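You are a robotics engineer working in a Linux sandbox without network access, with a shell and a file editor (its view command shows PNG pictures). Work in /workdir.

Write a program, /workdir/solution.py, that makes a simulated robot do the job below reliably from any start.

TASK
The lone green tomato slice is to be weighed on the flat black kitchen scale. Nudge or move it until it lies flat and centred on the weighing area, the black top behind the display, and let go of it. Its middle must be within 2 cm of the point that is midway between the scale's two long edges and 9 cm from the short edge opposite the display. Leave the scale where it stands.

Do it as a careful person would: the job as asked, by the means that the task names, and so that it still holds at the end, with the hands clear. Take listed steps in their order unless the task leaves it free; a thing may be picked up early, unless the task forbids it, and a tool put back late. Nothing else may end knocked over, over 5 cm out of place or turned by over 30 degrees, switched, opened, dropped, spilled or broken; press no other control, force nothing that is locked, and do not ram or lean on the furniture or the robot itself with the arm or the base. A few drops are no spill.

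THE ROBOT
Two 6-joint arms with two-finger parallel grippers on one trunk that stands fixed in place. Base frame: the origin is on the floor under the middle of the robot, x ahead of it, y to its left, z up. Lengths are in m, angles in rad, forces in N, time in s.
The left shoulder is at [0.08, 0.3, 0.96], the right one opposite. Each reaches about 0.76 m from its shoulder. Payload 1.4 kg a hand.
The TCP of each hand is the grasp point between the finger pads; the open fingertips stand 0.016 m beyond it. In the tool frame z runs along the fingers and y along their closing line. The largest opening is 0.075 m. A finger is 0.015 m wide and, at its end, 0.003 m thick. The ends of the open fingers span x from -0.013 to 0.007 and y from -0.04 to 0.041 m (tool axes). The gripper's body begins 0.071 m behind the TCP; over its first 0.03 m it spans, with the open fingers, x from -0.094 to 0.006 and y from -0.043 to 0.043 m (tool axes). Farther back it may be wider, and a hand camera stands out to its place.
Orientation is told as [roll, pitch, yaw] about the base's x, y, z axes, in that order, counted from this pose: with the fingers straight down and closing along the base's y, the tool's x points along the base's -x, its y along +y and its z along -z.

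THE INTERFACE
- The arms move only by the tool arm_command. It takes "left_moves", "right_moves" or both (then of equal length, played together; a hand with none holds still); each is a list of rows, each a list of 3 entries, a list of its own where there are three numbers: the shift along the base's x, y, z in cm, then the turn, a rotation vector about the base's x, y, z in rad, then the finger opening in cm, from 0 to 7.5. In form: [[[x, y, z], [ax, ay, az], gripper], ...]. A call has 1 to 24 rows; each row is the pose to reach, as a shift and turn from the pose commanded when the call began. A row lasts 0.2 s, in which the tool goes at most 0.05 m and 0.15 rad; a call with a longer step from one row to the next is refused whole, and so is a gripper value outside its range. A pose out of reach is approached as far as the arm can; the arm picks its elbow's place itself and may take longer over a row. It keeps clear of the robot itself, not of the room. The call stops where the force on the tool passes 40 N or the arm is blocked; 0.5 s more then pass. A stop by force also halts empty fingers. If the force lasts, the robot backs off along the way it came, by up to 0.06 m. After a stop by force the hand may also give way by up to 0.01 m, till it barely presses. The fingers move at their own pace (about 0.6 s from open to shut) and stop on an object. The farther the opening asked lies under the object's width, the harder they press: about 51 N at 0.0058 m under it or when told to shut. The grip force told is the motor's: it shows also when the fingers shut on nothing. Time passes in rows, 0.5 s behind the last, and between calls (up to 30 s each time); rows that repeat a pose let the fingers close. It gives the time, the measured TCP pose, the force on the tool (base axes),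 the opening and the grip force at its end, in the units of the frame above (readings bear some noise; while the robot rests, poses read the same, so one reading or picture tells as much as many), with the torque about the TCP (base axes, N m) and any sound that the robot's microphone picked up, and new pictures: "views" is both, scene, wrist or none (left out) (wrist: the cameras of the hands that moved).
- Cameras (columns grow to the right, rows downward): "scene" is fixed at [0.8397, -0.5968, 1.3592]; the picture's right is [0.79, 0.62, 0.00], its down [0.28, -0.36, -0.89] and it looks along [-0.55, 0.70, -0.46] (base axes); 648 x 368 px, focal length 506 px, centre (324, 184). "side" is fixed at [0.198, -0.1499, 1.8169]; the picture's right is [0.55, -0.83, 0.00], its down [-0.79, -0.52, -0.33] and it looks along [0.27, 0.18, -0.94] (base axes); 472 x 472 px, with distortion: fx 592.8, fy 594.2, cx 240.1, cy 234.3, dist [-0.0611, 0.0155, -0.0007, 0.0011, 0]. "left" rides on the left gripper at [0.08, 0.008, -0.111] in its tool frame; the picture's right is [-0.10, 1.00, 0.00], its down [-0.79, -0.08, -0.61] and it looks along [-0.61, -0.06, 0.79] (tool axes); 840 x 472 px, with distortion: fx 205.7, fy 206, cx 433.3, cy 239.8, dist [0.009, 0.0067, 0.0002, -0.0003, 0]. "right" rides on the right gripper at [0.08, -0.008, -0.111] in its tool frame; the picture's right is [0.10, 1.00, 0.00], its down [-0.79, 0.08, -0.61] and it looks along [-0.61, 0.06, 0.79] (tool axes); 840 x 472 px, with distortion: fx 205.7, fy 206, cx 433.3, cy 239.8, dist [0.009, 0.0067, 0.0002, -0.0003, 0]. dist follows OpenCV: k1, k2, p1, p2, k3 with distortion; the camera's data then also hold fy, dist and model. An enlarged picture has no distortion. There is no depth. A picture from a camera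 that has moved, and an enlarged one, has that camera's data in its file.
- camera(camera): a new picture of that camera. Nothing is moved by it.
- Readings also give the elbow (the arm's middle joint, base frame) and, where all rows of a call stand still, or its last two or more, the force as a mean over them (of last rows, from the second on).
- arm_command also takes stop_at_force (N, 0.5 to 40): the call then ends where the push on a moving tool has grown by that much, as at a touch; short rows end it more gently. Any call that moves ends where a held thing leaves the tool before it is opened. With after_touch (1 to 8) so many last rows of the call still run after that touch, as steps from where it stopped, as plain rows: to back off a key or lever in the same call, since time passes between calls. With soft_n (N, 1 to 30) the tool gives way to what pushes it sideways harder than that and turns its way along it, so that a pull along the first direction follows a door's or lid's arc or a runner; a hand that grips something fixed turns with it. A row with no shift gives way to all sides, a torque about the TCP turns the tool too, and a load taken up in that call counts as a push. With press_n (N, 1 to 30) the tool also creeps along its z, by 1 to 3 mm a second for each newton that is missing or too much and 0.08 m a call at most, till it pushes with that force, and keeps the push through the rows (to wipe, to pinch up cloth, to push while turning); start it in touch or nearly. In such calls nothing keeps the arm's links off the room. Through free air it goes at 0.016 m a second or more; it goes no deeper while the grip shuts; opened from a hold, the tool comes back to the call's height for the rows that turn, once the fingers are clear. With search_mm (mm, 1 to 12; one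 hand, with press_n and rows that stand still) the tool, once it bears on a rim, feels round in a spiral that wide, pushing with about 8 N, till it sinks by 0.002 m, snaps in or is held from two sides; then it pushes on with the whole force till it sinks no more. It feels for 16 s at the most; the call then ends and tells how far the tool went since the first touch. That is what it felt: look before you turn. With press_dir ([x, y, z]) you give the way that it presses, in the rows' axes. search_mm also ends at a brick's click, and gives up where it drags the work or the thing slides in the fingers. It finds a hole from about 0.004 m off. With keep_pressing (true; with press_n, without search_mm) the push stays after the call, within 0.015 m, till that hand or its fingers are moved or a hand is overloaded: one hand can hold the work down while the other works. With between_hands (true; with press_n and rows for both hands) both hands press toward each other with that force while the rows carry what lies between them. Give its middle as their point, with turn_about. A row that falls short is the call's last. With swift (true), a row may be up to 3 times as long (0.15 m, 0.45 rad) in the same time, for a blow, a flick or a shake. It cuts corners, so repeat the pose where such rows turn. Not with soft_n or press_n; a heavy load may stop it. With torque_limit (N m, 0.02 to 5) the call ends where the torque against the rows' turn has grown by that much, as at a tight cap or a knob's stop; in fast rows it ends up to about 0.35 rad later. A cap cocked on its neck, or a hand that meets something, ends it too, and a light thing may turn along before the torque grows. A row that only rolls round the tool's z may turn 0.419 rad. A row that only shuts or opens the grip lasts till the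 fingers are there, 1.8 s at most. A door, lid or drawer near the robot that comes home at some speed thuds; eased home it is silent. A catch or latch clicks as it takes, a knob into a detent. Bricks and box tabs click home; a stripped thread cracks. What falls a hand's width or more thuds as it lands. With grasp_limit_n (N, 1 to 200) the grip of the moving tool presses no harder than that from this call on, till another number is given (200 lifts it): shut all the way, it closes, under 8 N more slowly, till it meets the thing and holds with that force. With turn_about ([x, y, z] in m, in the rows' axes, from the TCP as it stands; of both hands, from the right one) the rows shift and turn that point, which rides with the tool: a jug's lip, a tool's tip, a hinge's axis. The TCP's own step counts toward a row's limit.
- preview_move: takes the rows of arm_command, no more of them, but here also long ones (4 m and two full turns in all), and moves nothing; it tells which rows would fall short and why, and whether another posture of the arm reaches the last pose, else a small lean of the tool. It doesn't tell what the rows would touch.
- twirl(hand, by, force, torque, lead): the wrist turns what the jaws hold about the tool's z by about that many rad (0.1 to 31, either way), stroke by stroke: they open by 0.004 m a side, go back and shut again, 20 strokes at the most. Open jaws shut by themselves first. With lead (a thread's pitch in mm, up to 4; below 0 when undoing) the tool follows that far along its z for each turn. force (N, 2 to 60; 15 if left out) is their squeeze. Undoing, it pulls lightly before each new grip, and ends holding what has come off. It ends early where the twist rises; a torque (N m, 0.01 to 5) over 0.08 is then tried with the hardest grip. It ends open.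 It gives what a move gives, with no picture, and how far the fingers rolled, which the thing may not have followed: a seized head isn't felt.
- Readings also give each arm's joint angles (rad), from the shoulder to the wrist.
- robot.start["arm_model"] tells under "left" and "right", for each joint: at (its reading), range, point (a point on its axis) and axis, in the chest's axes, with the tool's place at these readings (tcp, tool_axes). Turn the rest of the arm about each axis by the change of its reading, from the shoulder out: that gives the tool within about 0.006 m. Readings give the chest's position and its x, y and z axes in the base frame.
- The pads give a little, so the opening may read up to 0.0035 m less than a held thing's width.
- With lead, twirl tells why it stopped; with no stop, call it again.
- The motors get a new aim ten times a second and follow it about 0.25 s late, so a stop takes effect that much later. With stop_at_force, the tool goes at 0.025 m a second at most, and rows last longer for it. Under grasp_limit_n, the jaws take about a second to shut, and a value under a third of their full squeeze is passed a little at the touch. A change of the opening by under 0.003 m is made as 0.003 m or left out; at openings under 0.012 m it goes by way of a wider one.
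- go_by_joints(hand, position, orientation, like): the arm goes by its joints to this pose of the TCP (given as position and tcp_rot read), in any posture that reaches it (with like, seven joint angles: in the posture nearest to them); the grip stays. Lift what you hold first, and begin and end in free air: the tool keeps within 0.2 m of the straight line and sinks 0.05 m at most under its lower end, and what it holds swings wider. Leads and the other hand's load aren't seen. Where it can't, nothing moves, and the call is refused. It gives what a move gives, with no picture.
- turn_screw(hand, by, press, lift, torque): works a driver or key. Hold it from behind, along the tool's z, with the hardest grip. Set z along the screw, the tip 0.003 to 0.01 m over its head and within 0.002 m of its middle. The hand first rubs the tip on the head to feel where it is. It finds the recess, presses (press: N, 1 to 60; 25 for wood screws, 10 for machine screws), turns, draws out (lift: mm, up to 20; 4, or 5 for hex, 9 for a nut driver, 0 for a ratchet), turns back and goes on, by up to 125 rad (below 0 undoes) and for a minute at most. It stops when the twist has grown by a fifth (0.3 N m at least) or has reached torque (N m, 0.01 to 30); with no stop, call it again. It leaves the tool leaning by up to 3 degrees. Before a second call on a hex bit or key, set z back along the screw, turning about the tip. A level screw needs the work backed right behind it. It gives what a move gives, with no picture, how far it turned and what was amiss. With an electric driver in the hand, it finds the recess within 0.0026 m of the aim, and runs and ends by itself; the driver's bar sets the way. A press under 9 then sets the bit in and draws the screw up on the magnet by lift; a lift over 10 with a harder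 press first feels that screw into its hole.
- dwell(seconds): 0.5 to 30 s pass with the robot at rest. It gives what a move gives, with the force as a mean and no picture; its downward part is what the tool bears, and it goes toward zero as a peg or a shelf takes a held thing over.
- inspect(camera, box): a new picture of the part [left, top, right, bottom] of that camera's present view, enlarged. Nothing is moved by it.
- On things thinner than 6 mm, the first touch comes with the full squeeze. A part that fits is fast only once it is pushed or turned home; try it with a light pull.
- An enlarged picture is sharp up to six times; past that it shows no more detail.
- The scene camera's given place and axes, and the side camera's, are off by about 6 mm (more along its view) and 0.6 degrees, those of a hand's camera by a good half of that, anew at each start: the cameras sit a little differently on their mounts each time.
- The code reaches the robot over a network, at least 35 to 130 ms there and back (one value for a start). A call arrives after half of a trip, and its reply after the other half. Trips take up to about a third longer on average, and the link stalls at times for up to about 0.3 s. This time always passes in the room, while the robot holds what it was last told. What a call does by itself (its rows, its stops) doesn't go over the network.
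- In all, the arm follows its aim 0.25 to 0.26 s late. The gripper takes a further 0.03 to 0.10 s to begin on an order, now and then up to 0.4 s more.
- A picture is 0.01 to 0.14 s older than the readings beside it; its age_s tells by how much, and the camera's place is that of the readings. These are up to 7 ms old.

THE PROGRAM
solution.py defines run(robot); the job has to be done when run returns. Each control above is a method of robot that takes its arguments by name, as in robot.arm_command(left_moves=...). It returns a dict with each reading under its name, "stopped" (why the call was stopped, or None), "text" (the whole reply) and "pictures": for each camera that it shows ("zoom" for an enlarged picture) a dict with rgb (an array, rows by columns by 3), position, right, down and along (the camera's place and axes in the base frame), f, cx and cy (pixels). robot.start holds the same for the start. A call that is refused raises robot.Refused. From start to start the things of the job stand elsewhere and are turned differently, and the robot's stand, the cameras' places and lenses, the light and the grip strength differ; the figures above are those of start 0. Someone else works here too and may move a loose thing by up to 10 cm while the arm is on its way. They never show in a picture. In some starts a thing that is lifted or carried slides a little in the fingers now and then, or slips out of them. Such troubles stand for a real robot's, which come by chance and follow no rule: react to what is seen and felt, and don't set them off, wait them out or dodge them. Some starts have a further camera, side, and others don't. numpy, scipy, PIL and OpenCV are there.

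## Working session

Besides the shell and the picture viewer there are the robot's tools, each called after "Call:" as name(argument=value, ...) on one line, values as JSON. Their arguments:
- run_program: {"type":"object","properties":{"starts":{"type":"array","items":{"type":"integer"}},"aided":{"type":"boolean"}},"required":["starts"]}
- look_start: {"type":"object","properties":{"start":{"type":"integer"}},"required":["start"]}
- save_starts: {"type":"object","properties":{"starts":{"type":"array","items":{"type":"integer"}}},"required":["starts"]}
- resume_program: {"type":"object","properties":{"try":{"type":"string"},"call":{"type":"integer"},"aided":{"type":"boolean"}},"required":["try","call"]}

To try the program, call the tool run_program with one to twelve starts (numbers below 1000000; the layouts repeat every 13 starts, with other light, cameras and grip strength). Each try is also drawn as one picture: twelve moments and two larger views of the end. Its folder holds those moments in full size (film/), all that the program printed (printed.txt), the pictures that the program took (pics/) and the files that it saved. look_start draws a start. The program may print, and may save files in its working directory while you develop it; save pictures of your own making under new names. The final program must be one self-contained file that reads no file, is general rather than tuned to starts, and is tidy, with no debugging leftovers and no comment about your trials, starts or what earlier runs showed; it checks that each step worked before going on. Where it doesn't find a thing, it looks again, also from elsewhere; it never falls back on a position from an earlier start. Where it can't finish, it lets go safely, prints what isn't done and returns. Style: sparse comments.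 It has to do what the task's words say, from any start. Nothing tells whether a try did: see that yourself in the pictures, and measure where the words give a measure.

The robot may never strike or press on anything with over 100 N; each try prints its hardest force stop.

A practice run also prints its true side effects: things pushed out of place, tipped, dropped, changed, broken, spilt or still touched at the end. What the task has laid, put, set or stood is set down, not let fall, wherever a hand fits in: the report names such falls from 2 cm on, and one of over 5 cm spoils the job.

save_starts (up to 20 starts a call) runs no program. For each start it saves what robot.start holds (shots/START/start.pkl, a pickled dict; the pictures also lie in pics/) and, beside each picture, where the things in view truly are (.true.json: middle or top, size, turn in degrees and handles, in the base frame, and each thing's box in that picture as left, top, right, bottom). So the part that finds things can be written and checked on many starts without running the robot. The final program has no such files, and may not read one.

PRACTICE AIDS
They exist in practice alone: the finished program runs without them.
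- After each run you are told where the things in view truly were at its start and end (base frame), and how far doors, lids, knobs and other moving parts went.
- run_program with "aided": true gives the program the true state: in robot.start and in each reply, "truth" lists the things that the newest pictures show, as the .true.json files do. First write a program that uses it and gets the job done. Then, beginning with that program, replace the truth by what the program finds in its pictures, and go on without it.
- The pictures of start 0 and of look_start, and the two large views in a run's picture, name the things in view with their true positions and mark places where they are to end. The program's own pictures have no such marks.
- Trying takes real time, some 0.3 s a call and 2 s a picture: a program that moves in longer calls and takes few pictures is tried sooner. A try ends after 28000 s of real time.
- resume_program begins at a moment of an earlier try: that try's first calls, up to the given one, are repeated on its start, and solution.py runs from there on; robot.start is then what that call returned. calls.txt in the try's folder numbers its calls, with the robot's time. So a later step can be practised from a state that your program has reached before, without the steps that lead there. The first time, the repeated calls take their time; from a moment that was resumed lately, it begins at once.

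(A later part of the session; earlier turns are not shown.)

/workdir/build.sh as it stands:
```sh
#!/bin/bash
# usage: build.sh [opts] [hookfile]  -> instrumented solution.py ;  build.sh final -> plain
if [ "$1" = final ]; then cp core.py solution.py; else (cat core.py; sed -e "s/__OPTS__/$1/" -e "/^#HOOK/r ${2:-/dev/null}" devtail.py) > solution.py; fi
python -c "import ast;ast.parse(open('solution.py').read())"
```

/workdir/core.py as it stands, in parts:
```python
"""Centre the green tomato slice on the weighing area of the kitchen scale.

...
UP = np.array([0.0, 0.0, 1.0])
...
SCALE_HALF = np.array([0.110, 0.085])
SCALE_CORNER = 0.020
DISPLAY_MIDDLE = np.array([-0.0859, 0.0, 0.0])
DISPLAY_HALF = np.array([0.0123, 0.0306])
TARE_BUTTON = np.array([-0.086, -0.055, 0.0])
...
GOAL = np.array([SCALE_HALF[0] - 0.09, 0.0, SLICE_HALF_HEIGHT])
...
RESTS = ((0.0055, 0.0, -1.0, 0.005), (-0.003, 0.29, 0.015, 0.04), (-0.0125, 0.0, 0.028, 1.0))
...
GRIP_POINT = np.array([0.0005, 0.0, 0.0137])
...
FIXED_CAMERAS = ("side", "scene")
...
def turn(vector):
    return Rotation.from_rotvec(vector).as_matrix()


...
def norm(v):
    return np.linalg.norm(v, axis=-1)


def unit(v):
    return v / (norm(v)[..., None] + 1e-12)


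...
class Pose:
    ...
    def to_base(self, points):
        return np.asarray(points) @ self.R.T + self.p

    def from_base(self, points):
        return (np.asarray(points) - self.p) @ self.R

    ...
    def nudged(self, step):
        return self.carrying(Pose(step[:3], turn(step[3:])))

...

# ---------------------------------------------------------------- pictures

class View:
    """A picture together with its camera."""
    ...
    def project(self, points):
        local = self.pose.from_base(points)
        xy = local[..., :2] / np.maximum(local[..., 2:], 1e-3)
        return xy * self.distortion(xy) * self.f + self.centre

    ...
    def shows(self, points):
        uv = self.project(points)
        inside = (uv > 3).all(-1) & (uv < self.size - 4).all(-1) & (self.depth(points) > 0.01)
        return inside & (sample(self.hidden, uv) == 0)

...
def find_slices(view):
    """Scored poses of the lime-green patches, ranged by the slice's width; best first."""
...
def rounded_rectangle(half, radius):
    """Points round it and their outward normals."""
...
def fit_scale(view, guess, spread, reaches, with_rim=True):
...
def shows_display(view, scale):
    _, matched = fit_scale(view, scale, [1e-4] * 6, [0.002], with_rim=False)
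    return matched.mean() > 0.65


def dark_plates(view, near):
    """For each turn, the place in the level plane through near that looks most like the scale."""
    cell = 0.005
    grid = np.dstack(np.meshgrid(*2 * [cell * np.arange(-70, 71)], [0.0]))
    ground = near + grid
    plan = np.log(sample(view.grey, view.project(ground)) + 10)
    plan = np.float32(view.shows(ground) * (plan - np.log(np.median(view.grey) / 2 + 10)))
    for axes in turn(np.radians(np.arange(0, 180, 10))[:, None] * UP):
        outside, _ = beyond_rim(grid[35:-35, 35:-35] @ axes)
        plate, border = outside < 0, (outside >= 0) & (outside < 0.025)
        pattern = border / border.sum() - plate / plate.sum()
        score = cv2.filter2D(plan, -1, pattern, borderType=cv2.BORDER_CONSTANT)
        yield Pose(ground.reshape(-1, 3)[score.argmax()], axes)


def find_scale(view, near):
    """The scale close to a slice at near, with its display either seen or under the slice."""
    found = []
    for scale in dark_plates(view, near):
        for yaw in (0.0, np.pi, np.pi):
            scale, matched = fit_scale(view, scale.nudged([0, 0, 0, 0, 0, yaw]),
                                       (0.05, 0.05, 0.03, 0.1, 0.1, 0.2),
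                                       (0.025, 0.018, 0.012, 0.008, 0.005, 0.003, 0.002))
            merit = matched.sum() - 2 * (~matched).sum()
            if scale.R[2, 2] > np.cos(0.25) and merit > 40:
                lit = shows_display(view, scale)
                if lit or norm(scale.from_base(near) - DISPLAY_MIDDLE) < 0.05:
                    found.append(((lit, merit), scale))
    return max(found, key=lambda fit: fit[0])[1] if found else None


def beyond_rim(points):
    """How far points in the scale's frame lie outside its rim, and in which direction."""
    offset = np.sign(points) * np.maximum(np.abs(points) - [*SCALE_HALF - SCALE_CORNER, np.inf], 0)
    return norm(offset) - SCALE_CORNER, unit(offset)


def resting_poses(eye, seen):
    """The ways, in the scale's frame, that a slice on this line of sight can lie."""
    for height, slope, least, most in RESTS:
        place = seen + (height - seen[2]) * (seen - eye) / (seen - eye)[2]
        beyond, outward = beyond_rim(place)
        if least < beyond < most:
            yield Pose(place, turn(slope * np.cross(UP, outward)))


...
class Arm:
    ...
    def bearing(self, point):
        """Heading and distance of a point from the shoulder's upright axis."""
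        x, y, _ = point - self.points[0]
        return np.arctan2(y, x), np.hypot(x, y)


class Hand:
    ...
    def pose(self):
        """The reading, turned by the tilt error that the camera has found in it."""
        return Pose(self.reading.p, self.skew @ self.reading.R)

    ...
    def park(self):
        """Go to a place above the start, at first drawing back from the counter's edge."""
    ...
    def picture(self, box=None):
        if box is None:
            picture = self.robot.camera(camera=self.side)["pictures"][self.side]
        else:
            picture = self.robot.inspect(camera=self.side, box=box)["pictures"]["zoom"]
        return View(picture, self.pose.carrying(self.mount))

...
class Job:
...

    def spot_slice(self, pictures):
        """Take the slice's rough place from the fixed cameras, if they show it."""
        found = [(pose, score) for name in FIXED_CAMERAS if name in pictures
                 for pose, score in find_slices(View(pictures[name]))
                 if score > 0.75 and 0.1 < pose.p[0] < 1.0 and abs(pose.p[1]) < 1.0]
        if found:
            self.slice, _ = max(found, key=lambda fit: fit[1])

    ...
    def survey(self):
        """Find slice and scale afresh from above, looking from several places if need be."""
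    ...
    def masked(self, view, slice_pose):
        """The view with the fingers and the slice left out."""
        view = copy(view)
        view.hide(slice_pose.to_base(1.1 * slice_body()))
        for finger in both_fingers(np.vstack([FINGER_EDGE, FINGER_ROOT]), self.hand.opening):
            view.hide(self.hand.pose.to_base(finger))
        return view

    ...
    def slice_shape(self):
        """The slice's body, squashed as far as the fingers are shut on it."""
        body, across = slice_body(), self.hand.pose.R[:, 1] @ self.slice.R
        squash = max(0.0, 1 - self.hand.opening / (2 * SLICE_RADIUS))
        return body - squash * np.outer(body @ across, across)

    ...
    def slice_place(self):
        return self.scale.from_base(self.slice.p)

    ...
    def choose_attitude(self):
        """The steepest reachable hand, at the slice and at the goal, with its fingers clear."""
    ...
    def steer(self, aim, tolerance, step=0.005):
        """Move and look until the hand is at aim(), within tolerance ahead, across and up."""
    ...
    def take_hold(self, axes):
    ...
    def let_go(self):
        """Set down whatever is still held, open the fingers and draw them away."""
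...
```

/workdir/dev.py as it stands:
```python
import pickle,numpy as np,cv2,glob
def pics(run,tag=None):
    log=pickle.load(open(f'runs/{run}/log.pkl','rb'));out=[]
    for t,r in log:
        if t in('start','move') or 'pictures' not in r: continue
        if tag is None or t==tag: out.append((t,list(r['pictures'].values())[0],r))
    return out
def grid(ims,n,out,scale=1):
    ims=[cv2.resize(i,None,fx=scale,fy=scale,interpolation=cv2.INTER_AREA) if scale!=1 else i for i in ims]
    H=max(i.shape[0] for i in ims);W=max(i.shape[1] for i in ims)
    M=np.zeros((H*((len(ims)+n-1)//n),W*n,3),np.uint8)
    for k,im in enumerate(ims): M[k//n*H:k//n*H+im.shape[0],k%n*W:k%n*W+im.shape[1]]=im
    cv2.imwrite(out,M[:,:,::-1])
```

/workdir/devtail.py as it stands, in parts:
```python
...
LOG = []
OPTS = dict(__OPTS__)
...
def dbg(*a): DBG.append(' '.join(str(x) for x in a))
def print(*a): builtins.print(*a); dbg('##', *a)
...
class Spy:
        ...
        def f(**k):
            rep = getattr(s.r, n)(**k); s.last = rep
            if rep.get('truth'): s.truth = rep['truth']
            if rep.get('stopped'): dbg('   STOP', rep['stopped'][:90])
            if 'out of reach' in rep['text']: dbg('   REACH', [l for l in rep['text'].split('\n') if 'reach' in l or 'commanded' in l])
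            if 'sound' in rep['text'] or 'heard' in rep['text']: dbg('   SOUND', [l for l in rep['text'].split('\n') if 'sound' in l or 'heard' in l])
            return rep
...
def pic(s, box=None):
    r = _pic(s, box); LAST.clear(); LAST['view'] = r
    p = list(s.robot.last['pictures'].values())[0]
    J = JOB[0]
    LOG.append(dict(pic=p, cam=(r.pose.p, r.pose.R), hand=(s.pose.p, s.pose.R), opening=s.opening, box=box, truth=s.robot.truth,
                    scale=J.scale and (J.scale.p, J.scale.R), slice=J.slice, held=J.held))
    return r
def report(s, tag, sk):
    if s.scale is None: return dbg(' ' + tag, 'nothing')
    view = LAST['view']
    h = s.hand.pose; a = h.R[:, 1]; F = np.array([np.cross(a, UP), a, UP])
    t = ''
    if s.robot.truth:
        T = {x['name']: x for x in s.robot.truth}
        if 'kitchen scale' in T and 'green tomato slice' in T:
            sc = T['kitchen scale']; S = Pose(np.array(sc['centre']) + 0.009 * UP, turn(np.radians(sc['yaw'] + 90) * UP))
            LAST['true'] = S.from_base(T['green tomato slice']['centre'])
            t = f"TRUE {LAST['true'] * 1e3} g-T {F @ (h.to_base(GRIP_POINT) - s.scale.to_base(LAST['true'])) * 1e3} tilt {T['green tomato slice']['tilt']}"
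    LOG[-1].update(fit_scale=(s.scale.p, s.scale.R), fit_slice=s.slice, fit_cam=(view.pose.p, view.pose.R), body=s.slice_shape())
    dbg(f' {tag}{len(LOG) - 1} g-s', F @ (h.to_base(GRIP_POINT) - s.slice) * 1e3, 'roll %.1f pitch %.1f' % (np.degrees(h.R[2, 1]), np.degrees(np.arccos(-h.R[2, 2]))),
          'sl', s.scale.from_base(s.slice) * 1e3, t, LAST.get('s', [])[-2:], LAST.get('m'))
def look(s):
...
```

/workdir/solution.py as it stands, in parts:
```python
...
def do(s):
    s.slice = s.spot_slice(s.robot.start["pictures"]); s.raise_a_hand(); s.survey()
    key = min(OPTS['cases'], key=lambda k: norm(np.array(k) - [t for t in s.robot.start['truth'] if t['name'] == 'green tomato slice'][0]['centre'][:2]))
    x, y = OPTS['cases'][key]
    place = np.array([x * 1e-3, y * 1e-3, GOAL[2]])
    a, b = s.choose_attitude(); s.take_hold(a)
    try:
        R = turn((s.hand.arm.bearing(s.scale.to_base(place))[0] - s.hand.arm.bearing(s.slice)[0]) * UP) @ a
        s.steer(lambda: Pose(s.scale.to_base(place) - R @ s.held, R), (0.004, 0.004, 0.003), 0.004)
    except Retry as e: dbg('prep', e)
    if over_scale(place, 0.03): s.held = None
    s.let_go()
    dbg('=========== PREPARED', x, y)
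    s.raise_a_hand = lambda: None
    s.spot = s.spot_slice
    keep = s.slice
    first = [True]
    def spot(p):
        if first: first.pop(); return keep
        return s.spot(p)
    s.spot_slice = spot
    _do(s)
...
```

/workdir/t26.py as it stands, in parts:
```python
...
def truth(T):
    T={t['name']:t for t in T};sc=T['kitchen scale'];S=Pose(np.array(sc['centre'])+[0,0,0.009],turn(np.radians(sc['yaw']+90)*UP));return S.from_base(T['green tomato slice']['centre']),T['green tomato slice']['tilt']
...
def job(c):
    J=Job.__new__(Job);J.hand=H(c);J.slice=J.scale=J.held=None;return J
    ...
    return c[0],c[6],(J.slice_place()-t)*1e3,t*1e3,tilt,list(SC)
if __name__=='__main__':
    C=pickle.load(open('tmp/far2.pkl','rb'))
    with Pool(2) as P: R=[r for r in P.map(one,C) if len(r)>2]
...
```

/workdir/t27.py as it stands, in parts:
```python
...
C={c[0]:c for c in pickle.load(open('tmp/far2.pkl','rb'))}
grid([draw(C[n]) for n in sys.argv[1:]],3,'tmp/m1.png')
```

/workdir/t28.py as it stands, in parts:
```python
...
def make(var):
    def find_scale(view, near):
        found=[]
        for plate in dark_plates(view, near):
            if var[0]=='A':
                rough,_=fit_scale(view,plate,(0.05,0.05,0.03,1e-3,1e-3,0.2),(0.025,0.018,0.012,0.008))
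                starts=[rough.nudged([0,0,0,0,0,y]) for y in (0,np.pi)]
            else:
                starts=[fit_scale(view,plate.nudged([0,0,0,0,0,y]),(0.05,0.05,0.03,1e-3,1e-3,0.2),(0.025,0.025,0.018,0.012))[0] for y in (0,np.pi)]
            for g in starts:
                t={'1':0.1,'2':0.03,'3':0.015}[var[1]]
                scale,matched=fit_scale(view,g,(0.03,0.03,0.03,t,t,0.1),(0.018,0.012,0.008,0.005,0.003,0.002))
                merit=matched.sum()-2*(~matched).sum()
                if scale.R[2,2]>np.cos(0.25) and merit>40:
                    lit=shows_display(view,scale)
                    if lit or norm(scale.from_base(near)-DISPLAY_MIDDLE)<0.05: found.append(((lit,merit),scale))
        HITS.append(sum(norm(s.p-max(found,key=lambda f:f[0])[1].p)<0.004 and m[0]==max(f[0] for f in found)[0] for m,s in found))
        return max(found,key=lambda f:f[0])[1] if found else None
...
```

```bash
cd /workdir && python - <<'E'
s=open('core.py').read()
old=s[s.index("    for scale in dark_plates(view, near):"):s.index("            merit = matched.sum()")]
new='''    for plate in dark_plates(view, near):
        rough, _ = fit_scale(view, plate, (0.05, 0.05, 0.03, 1e-3, 1e-3, 0.2),
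                             (0.025, 0.018, 0.012, 0.008))
        for yaw in (0.0, np.pi):
            scale, matched = fit_scale(view, rough.nudged([0, 0, 0, 0, 0, yaw]), 3 * [0.03] + 3 * [0.1],
                                       (0.018, 0.012, 0.008, 0.005, 0.003, 0.002))
'''
s=s.replace(old,new);open('core.py','w').write(s)
E
cat > t29.py <<'E'
from t26 import *
def draw(c):
    J=job(c);v=J.hand.picture(0);p,_=find_slices(v)[0];m=J.masked(v,p)
    T={t['name']:t for t in c[3]};yaw=np.radians(T['kitchen scale']['yaw']+90)
    P=list(dark_plates(m,p.p));k=int(round(np.degrees(yaw)%180/10))%18
    K=1 if not c[6] else 2
    im=cv2.resize((255*(v.rgb/255)**0.65).astype(np.uint8),None,fx=K,fy=K,interpolation=cv2.INTER_CUBIC)
    def pts(S,col):
        P=S.to_base(np.vstack([rounded_rectangle(SCALE_HALF,SCALE_CORNER)[0],rounded_rectangle(DISPLAY_HALF,0)[0]+DISPLAY_MIDDLE]))
        for q in (v.project(P)[v.shows(P)]+.5)*K-.5: cv2.circle(im,tuple(np.round(q*16).astype(int)),16,col,-1,cv2.LINE_AA,4)
    rough,_=fit_scale(m,P[k],(0.05,0.05,0.03,1e-3,1e-3,0.2),(0.025,0.018,0.012,0.008))
    S,mm=fit_scale(m,rough,3*[0.03]+3*[0.1],(0.018,0.012,0.008,0.005,0.003,0.002))
    print(c[0],mm.sum(),len(mm),np.degrees(np.arccos(S.R[2,2])),shows_display(m,S),(p.p-T['green tomato slice']['centre'])*1e3)
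    pts(P[k],(0,128,255));pts(rough,(0,200,0));pts(S,(255,0,0))
    c_=(v.project(P[k].p)*K).astype(int);x=int(np.clip(c_[0]-320,0,im.shape[1]-640));y=int(np.clip(c_[1]-200,0,max(0,im.shape[0]-400)))
    im=im[y:y+400,x:x+640].copy();cv2.putText(im,c[0],(5,25),0,.8,(255,255,0),2);return im
C={c[0]:c for c in pickle.load(open('tmp/far2.pkl','rb'))}
grid([draw(C['021_start'+n]) for n in sys.argv[1:]],3,'tmp/m1.png')
E
python t29.py 10:9 6:7 6:8
```

```text
021_start10:9 95 111 0.05348036378826442 False [ 23.8 -10.7 -14.6]
021_start6:7 70 117 0.5175741139429743 False [ 23.9  -9.  -15.4]
021_start6:8 84 129 3.762498702501281 False [ 25.7  -9.8 -16.6]
```

View /workdir/tmp/m1.png

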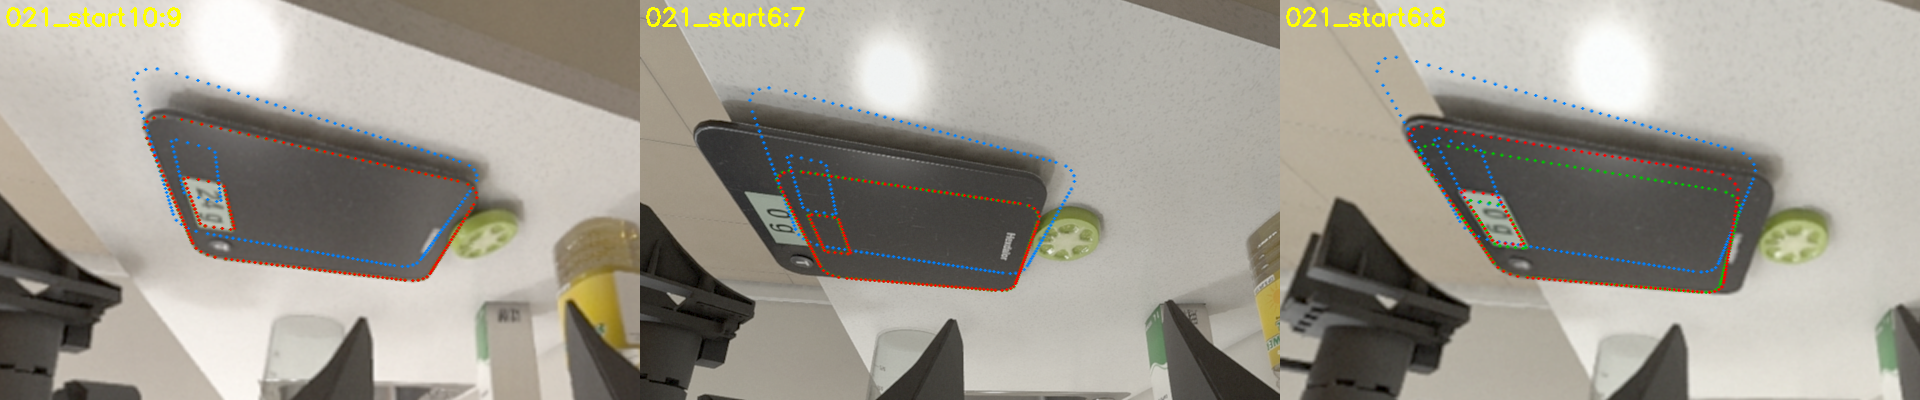

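```bash
cd /workdir && python - <<'E'
s=open('core.py').read()
old=s[s.index("def find_scale(view, near):"):s.index("            merit = matched.sum()")]
new='''def find_scale(view, near):
    """The scale close to a slice at near, with its display either seen or under the slice."""
    found = []
    for plate in (plate for rest in RESTS[::2] for plate in dark_plates(view, near - rest[0] * UP)):
        rough, _ = fit_scale(view, plate, (0.05, 0.05, 0.03, 1e-3, 1e-3, 0.2),
                             (0.025, 0.025, 0.018, 0.012))
        for either_way in (rough, Pose(rough.p, turn(np.pi * UP) @ rough.R)):
            scale, matched = fit_scale(view, either_way, (0.03, 0.03, 0.03, 0.1, 0.1, 0.1),
                                       (0.018, 0.012, 0.008, 0.005, 0.003, 0.002))
'''
s=s.replace(old,new).replace("np.arange(0, 180, 10)","np.arange(0, 180, 15)");open('core.py','w').write(s)
E
time python t26.py
```

```text
113 104 rms 2.0992140566262147 min score [67.  78.2 88. ]
021_start10:9 True None [137.2  18.4  -3. ] 17 [] [1.0]
021_start10:10 False None [137.2  18.4  -3. ] 17 [] [1.0]
021_start10:11 True None [137.2  18.4  -3. ] 17 [] [1.0]
021_start10:13 True None [137.2  18.4  -3. ] 17 [] [1.0]
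021_start12:8 False [ 0.8  4.9 -0. ] [-40.3 112.4  -3. ] 16 [0.79]
021_start12:10 False [1.2 5.1 0. ] [-40.3 112.4  -3. ] 16 [0.83]
021_start6:7 False None [142.8   7.1 -13. ] 0 [] [0.83]
021_start6:8 True None [142.8   7.1 -13. ] 0 [] [1.0]
021_start6:9 False None [142.8   7.1 -13. ] 0 [] [0.97]
021_start6:10 True None [142.8   7.1 -13. ] 0 [] [1.0]
021_start6:12 True None [142.8   7.1 -13. ] 0 [] [0.82]
real	0m48.894s
user	1m30.959s
sys	0m0.336s
```

```bash
cd /workdir && python - <<'E'
s=open('core.py').read()
old='''        outside, _ = beyond_rim(grid[35:-35, 35:-35] @ axes)
        plate, border = outside < 0, (outside >= 0) & (outside < 0.025)
'''
new='''        outside, outward = beyond_rim(grid[35:-35, 35:-35] @ axes)
        shadowed = outward @ axes.T @ unit((view.pose.p - near) * [1, 1, 0]) > 0.6
        plate, border = outside < 0, (outside >= 0) & (outside < 0.02) & ~shadowed
'''
assert old in s
s=s.replace(old,new);open('core.py','w').write(s)
E
python t26.py; sed -i 's/for rest in RESTS\[::2\] for plate in dark_plates(view, near - rest\[0\] \* UP)/for rest in RESTS[1:2] for plate in dark_plates(view, near - rest[0] * UP)/' core.py; python t26.py
```

```text
113 105 rms 2.3844183598883264 min score [67.  76.4 88. ]
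021_start10:9 True None [137.2  18.4  -3. ] 17 [] [1.0]
021_start10:10 False None [137.2  18.4  -3. ] 17 [] [1.0]
021_start10:11 True [-5.8  9.8  0. ] [137.2  18.4  -3. ] 17 [0.78, 0.39]
021_start10:13 True None [137.2  18.4  -3. ] 17 [] [1.0]
021_start12:8 False [ 0.8  4.9 -0. ] [-40.3 112.4  -3. ] 16 [0.79]
021_start12:10 False [1.1 5.  0. ] [-40.3 112.4  -3. ] 16 [0.83]
021_start12:13 True [0.8 4.9 0. ] [-40.3 112.4  -3. ] 16 [0.87]
021_start6:7 False None [142.8   7.1 -13. ] 0 [] [0.83]
021_start6:8 True None [142.8   7.1 -13. ] 0 [] [1.0]
021_start6:9 False None [142.8   7.1 -13. ] 0 [] [0.97]
021_start6:10 True None [142.8   7.1 -13. ] 0 [] [1.0]
021_start6:12 True None [142.8   7.1 -13. ] 0 [] [0.82]
113 104 rms 2.090454165005436 min score [67.  78.2 88. ]
021_start10:9 True None [137.2  18.4  -3. ] 17 [] [1.0]
021_start10:10 False None [137.2  18.4  -3. ] 17 [] [1.0]
021_start10:11 True None [137.2  18.4  -3. ] 17 [] [1.0]
021_start10:13 True None [137.2  18.4  -3. ] 17 [] [1.0]
021_start12:8 False [ 0.8  5.  -0. ] [-40.3 112.4  -3. ] 16 [0.79]
021_start12:10 False [1.2 5.1 0. ] [-40.3 112.4  -3. ] 16 [0.83]
021_start6:7 False None [142.8   7.1 -13. ] 0 [] [0.83]
021_start6:8 True None [142.8   7.1 -13. ] 0 [] [1.0]
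021_start6:9 False None [142.8   7.1 -13. ] 0 [] [0.97]
021_start6:10 True None [142.8   7.1 -13. ] 0 [] [1.0]
021_start6:12 True None [142.8   7.1 -13. ] 0 [] [0.82]
```

```bash
cd /workdir && cat > t30.py <<'E'
from t26 import *
G=[]
f1=core.fit_scale
def f2(view,guess,spread,reaches,with_rim=True):
    r=f1(view,guess,spread,reaches,with_rim);G.append((guess,r[0],r[1],with_rim,len(reaches)));return r
core.fit_scale=f2
def draw(c):
    G.clear();J=job(c);v=J.hand.picture(0);p,_=find_slices(v)[0];m=J.masked(v,p);find_scale(m,p.p)
    F=[g for g in G if g[4]==6];g=max(F,key=lambda g:3*g[2].sum()-2*len(g[2]));S=g[1]
    print(c[0],[f'{g[2].sum()}/{len(g[2])}' for g in F if g[2].mean()>0.6],''.join('.#'[int(b)] for b in g[2]),''.join('.#'[int(b)] for b in f1(m,S,[1e-4]*6,[0.002],False)[1]))
    K=2 if not c[6] else 4
    im=cv2.resize((255*(v.rgb/255)**0.65).astype(np.uint8),None,fx=K,fy=K,interpolation=cv2.INTER_CUBIC)
    P=S.to_base(np.vstack([rounded_rectangle(SCALE_HALF,SCALE_CORNER)[0],rounded_rectangle(DISPLAY_HALF,0)[0]+DISPLAY_MIDDLE]))
    for q in (v.project(P)[v.shows(P)]+.5)*K-.5: cv2.circle(im,tuple(np.round(q*16).astype(int)),20,(255,0,0),-1,cv2.LINE_AA,4)
    c_=(v.project(S.p)*K).astype(int);x=int(np.clip(c_[0]-400,0,im.shape[1]-800));y=int(np.clip(c_[1]-240,0,max(0,im.shape[0]-440)))
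    im=im[y:y+440,x:x+800].copy();cv2.putText(im,c[0],(5,25),0,.8,(255,255,0),2);return im
C={c[0]:c for c in pickle.load(open('tmp/far2.pkl','rb'))}
grid([draw(C['021_start'+n]) for n in sys.argv[1:]],2,'tmp/m1.png')
E
python t30.py 6:7 6:8
```

```text
021_start6:7 ['104/116', '82/115', '68/103', '120/139', '122/138', '70/103', '115/139', '116/139', '87/103', '87/103'] ##########################################################################################################................################ ................################
021_start6:8 ['96/112', '87/112', '96/112', '87/112', '96/112', '87/112', '67/103', '67/103', '50/83', '110/138', '118/138', '82/103', '69/103', '86/103', '68/103', '115/139', '69/104'] ...##################################################################.####################################................################ ................################
```

View /workdir/tmp/m1.png

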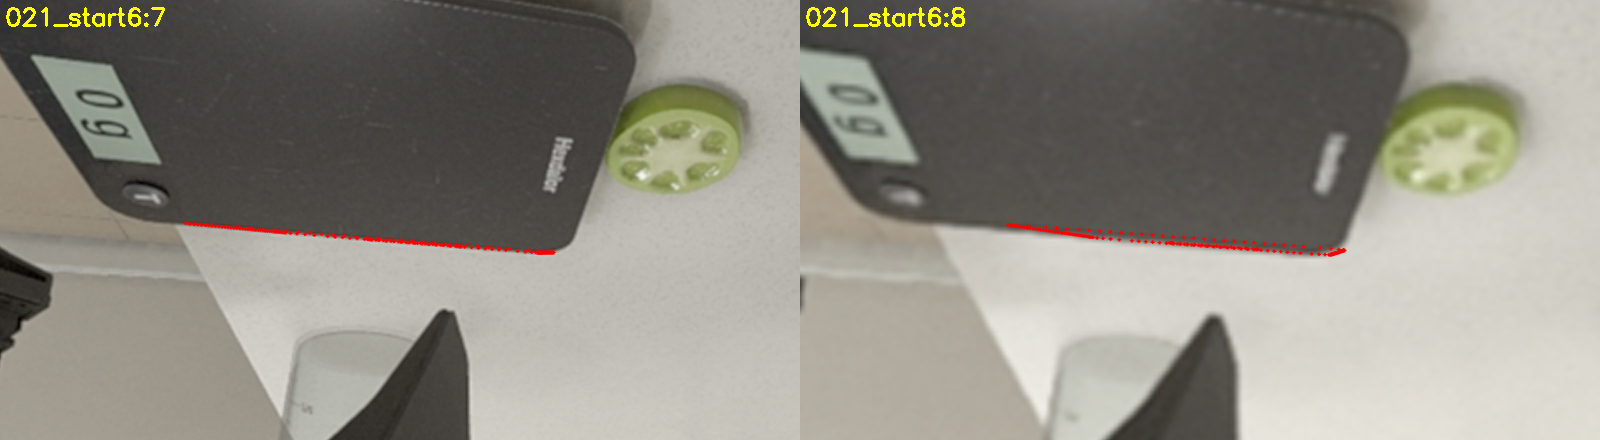

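```bash
cd /workdir && sed -i 's/F=\[g for g in G if g\[4\]==6\]/F=[g for g in G if g[4]==6 and g[1].R[2,2]>0.97]/' t30.py && python t30.py 6:7 6:8
```

```text
021_start6:7 ['104/116', '82/115', '70/103'] ########################################################################################............################ ####............################
021_start6:8 ['96/112', '87/112', '96/112', '87/112', '96/112', '87/112', '67/103', '50/83', '69/103', '68/103'] ####################################################################################................############ ####................############
```

View /workdir/tmp/m1.png

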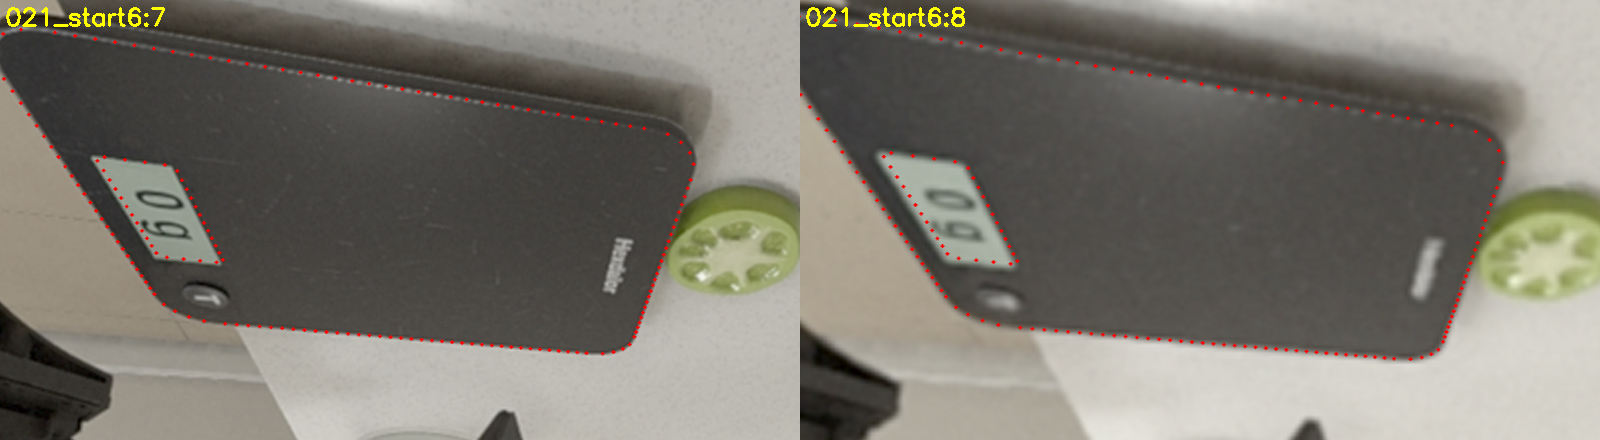

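```bash
cd /workdir && cat > t31.py <<'E'
from t26 import *
core.shows_display=lambda v,s: core.fit_scale(v,s,[1e-4]*6,[0.002],False)[1].mean()>0.45
def draw(c):
    J=job(c);v=J.hand.picture(0);p,_=find_slices(v)[0];m=J.masked(v,p);S=find_scale(m,p.p)
    x,y=np.meshgrid(np.arange(-0.118,-0.06,0.00025),np.arange(-0.045,0.045,0.00025));g=np.dstack([x,y,0*x])
    uv=np.float32(v.project(S.to_base(g)));im=cv2.remap((255*(v.rgb/255)**0.65).astype(np.uint8),uv,None,cv2.INTER_CUBIC)
    for q in np.vstack([rounded_rectangle(DISPLAY_HALF,0)[0]+DISPLAY_MIDDLE,rounded_rectangle(SCALE_HALF,SCALE_CORNER)[0]]): cv2.circle(im,(int((q[0]+0.118)/0.00025),int((q[1]+0.045)/0.00025)),2,(255,0,0),-1)
    e=S.from_base(v.pose.p)*1e3;cv2.putText(im,c[0][4:],(2,14),0,.5,(255,255,0),1);cv2.putText(im,'%d %d %d'%tuple(e),(2,350),0,.5,(255,255,0),1);return im
C={c[0]:c for c in pickle.load(open('tmp/far2.pkl','rb'))}
grid([draw(C[n]) for n in sys.argv[1:]],8,'tmp/m1.png')
E
python t31.py 021_start6:7 021_start10:8 019_start6:1 019_start5:1 019_start10:1 019_start7:1 019_start3:1 019_start11:1
```

```text
(no output)
```

View /workdir/tmp/m1.png

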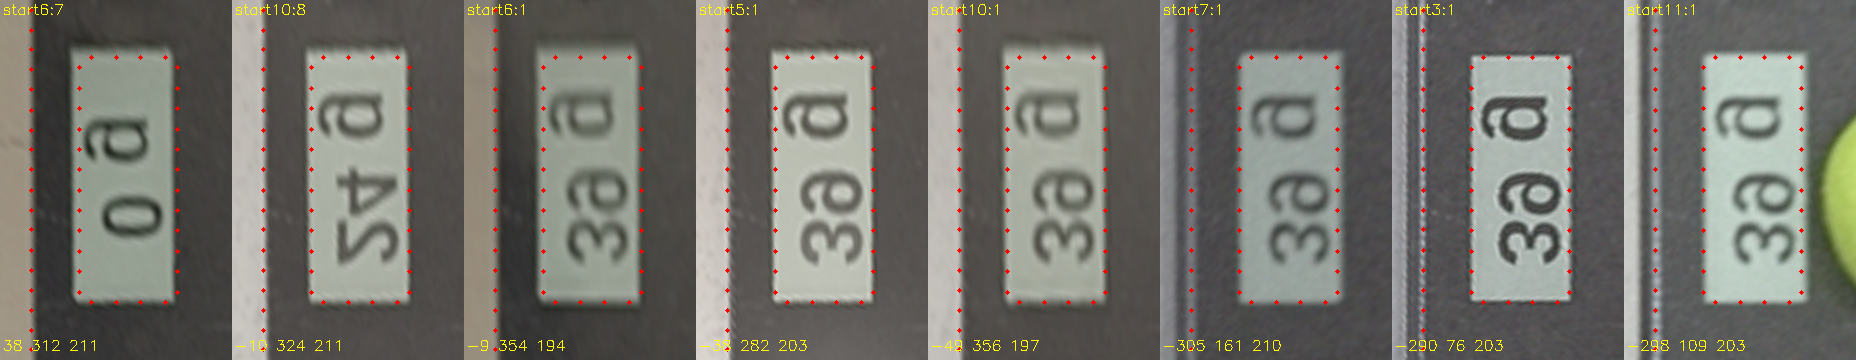

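```bash
cd /workdir && cat > t32.py <<'E'
from t26 import *
sd=core.shows_display
core.shows_display=lambda v,s: core.fit_scale(v,s,[1e-4]*6,[0.002],False)[1].mean()>0.45
VAR=[(-0.0859,0,0.0123,0.0306),(-0.0859,0.0006,0.0127,0.031),(-0.0862,0.0006,0.0127,0.031),(-0.0862,0.0011,0.0127,0.031),(-0.0866,0.0011,0.0127,0.031),(-0.0866,0.0011,0.013,0.0313),(-0.087,0.0016,0.013,0.0313)]
def one(c):
    core.DISPLAY_MIDDLE=np.array([-0.0859,0,0]);core.DISPLAY_HALF=np.array([0.0123,0.0306])
    J=job(c);v=J.hand.picture(0);p,_=find_slices(v)[0];m=J.masked(v,p);S0=find_scale(m,p.p)
    if S0 is None or c[0].startswith('021_start7'): return None
    out=[];t,_=truth(c[3])
    for x,z,a,b in VAR:
        core.DISPLAY_MIDDLE=np.array([x,0,z]);core.DISPLAY_HALF=np.array([a,b])
        S,mm=fit_scale(m,S0,3*[0.03]+3*[0.1],(0.005,0.003,0.002,0.002))
        e,s=S.from_base([v.pose.p,p.p]);q=s+(t[2]+0.0004-s[2])*(s-e)/(s-e)[2]
        out.append((mm.mean(),fit_scale(m,S,[1e-4]*6,[0.002],False)[1].mean(),*((q-t)[:2]*1e3)))
    return out
C=pickle.load(open('tmp/far2.pkl','rb'))
with Pool(2) as P: R=np.array([r for r in P.map(one,C) if r])
for k,v in enumerate(VAR): print(v,len(R),'all',100*np.percentile(R[:,k,0],[0,5,50]),'disp',100*np.percentile(R[:,k,1],[0,5,25]),'err',R[:,k,2:].mean(0),np.percentile(norm(R[:,k,2:]),[50,90,100]))
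E
python t32.py
```

```text
(-0.0859, 0, 0.0123, 0.0306) 105 all [ 85.   89.4 100. ] disp [ 50.   62.5 100. ] err [0.8 0.5] [1.6 3.3 5.7]
(-0.0859, 0.0006, 0.0127, 0.031) 105 all [ 89.7  98.4 100. ] disp [ 64.7 100.  100. ] err [1.  0.4] [1.7 3.1 5. ]
(-0.0862, 0.0006, 0.0127, 0.031) 105 all [ 92.9  98.8 100. ] disp [ 85.3 100.  100. ] err [0.9 0.4] [1.6 2.9 4.8]
(-0.0862, 0.0011, 0.0127, 0.031) 105 all [ 98.2  99.1 100. ] disp [ 94.1 100.  100. ] err [1.1 0.1] [1.7 2.8 4.5]
(-0.0866, 0.0011, 0.0127, 0.031) 105 all [ 98.2  99.1 100. ] disp [ 94.1 100.  100. ] err [0.8 0.1] [1.6 2.7 4.4]
(-0.0866, 0.0011, 0.013, 0.0313) 105 all [ 98.1  98.8 100. ] disp [ 94.1 100.  100. ] err [0.8 0.2] [1.6 2.9 4.3]
(-0.087, 0.0016, 0.013, 0.0313) 105 all [ 97.2  98.8 100. ] disp [ 94.1  97.6 100. ] err [ 0.8 -0.1] [1.6 2.5 4.4]
```

```bash
cd /workdir && python - <<'E'
s=open('core.py').read()
s=s.replace("DISPLAY_MIDDLE = np.array([-0.0859, 0.0, 0.0])","DISPLAY_MIDDLE = np.array([-0.0864, 0.0, 0.0011])").replace("DISPLAY_HALF = np.array([0.0123, 0.0306])","DISPLAY_HALF = np.array([0.0127, 0.031])")
s=s.replace("    for plate in (plate for rest in RESTS[1:2] for plate in dark_plates(view, near - rest[0] * UP)):","    for plate in dark_plates(view, near):")
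open('core.py','w').write(s)
E
cat > t28.py <<'E'
import t26,core,re,inspect
from t26 import *
SRC=inspect.getsource(core.dark_plates)+'\n'+inspect.getsource(core.find_scale).replace("    return max(found,","    HITS.append(sum(norm(s.p-max(found,key=lambda f:f[0])[1].p)<0.004 and m[0]==max(f[0] for f in found)[0] for m,s in found))\n    return max(found,")
core.HITS=HITS=[]
V={'base':[],'noshadow':[(' & ~shadowed','')],'ten':[('180, 15','180, 10')],'ten_noshadow':[(' & ~shadowed',''),('180, 15','180, 10')]}
def one2(a):
    s=SRC
    for o,n in V[a[0]]: s=s.replace(o,n)
    exec(s,core.__dict__);HITS.clear();r=one(a[1]);return r,HITS[0] if HITS else 0
if __name__=='__main__':
  C=pickle.load(open('tmp/far2.pkl','rb'))
  for var in V:
    with Pool(2) as P: RR=[r for r in P.map(one2,[(var,c) for c in C]) if len(r[0])>2]
    R=[r[0] for r in RR];ok=[r for r in R if r[2] is not None]
    print(var,len(R),len(ok),'median',np.median([norm(r[2]) for r in ok]),'hits',np.percentile([r[1] for r in RR],[5,10,25,50]),'normal',np.percentile([r[1] for r in RR if r[0][0][:3]!='021'],[0,10,50]),'fail',[r[0][9:] for r in R if r[2] is None],'bad',[(r[0],round(float(norm(r[2])))) for r in ok if norm(r[2])>5.5])
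E
python t28.py
```

```text
base 113 111 median 1.7646283999927037 hits [2. 4. 4. 5.] normal [4. 4. 5.] fail ['10:10', '6:9'] bad []
noshadow 113 111 median 1.7578696837746526 hits [3. 4. 4. 5.] normal [3. 4. 5.] fail ['10:10', '6:9'] bad []
ten 113 111 median 1.7285140212502013 hits [2.  5.2 7.  7. ] normal [6.  7.  7.5] fail ['10:10', '6:9'] bad []
ten_noshadow 113 111 median 1.7334855979167034 hits [3. 5. 7. 7.] normal [4. 6. 8.] fail ['10:10', '6:9'] bad []
```

```bash
cd /workdir && python - <<'E'
s=open('core.py').read()
s=s.replace('''        outside, outward = beyond_rim(grid[35:-35, 35:-35] @ axes)
        shadowed = outward @ axes.T @ unit((view.pose.p - near) * [1, 1, 0]) > 0.6
        plate, border = outside < 0, (outside >= 0) & (outside < 0.02) & ~shadowed
''','''        outside, _ = beyond_rim(grid[35:-35, 35:-35] @ axes)
        plate, border = outside < 0, (outside >= 0) & (outside < 0.02)
''').replace("np.arange(0, 180, 15)","np.arange(0, 180, 10)")
open('core.py','w').write(s)
d=open('devtail.py').read()
d=d.replace("slice=J.slice, held=J.held","slice=J.slice and J.slice.p, held=J.held and J.held.p")
d=d.replace("fit_slice=s.slice, fit_cam","fit_slice=s.slice.p, fit_cam").replace("body=s.slice_shape())","body=s.slice_shape() @ s.slice.R.T)")
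d=d.replace("(h.to_base(GRIP_POINT) - s.slice)","(h.to_base(GRIP_POINT) - s.slice.p)").replace("'sl', s.scale.from_base(s.slice) * 1e3,","'sl', s.slice_place() * 1e3, 'T%.0f' % np.degrees(np.arccos(min(1, s.slice.R[2, 2]))),")
d=d.replace("dbg(f' {tag}{len(LOG) - 1} g-s'","dbg(f' {tag}{len(LOG) - 1} {s.hand.side[0]} g-s'")
open('devtail.py','w').write(d)
E
cat > hook2.py <<'E'
_do = Job.do
def do(s):
    s.spot_slice(s.robot.start["pictures"]); s.hand, s.spare = sorted((s.hand, s.spare), key=s.distance_for); s.hand.park(); s.survey()
    key = min(OPTS['cases'], key=lambda k: norm(np.array(k) - [t for t in s.robot.start['truth'] if t['name'] == 'green tomato slice'][0]['centre'][:2]))
    x, y = OPTS['cases'][key]
    place = np.array([x * 1e-3, y * 1e-3, GOAL[2]])
    a, b = s.choose_attitude(); s.take_hold(a)
    try:
        R = turn((s.hand.arm.bearing(s.scale.to_base(place))[0] - s.hand.arm.bearing(s.slice.p)[0]) * UP) @ a
        s.steer(lambda: Pose(s.scale.to_base(place) - R @ s.held.p, R), (0.004, 0.004, 0.003), 0.004)
    except Retry as e: dbg('prep', e)
    if beyond_rim(place)[0] < 0.03: s.held = None
    s.let_go()
    dbg('=========== PREPARED', x, y)
    src = ''.join(l for l in SRC_DO if 'spot_slice' not in l and 'sorted' not in l and 'park' not in l)
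    exec('if 1:\n' + src.replace('def do', 'def rest'), globals()); rest(s)
Job.do = do
E
python - <<'E'
import inspect,sys
sys.path.insert(0,'/workdir')
import core
open('/workdir/hook2.py','a').write('SRC_DO = '+repr(inspect.getsourcelines(core.Job.do)[0])+'\n')
E
cat > t33.py <<'E'
from t26 import *
import json
def one(k):
    d=pickle.load(open(f'shots/{k}/start.pkl','rb'));T=json.load(open(f'shots/{k}/pics/000_scene.true.json'));T=T if isinstance(T,list) else T.get('things',T)
    t=[x for x in T if x['name']=='green tomato slice'];out=[]
    for n in FIXED_CAMERAS:
        if n not in d['pictures'] or not t: continue
        F=find_slices(View(d['pictures'][n]));good=[f for f in F if norm(f[0].p-t[0]['centre'])<0.15]
        out.append((k,n,good[0][1] if good else 0,(good[0][0].p-t[0]['centre'])*1e3 if good else np.full(3,np.nan),max([f[1] for f in F if norm(f[0].p-t[0]['centre'])>=0.15],default=0)))
    return out
with Pool(2) as P: R=sum(P.map(one,range(100)),[])
for n in FIXED_CAMERAS:
    r=[x for x in R if x[1]==n];print(n,len(r),'score',np.percentile([100*x[2] for x in r],[0,2,10,50]),'err',np.nanpercentile([norm(x[3]) for x in r],[50,90,100]),'dz',np.nanpercentile([x[3][2] for x in r],[0,50,100]),'false',np.percentile([100*x[4] for x in r],[50,98,100]),[x[0] for x in r if x[2]<0.75])
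E
python t33.py; ./build.sh "$(cat cases.txt)" hook2.py
```

```text
side 100 score [ 89.5  92.1 100.  100. ] err [18.6 32.6 44.5] dz [-37.   13.   39.5] false [14.5 20.5 21.5] []
scene 100 score [ 94.7  96.1  98.6 100. ] err [19.6 40.1 80.6] dz [-34.4  -7.1  16.9] false [ 17.2 100.  100. ] []
```

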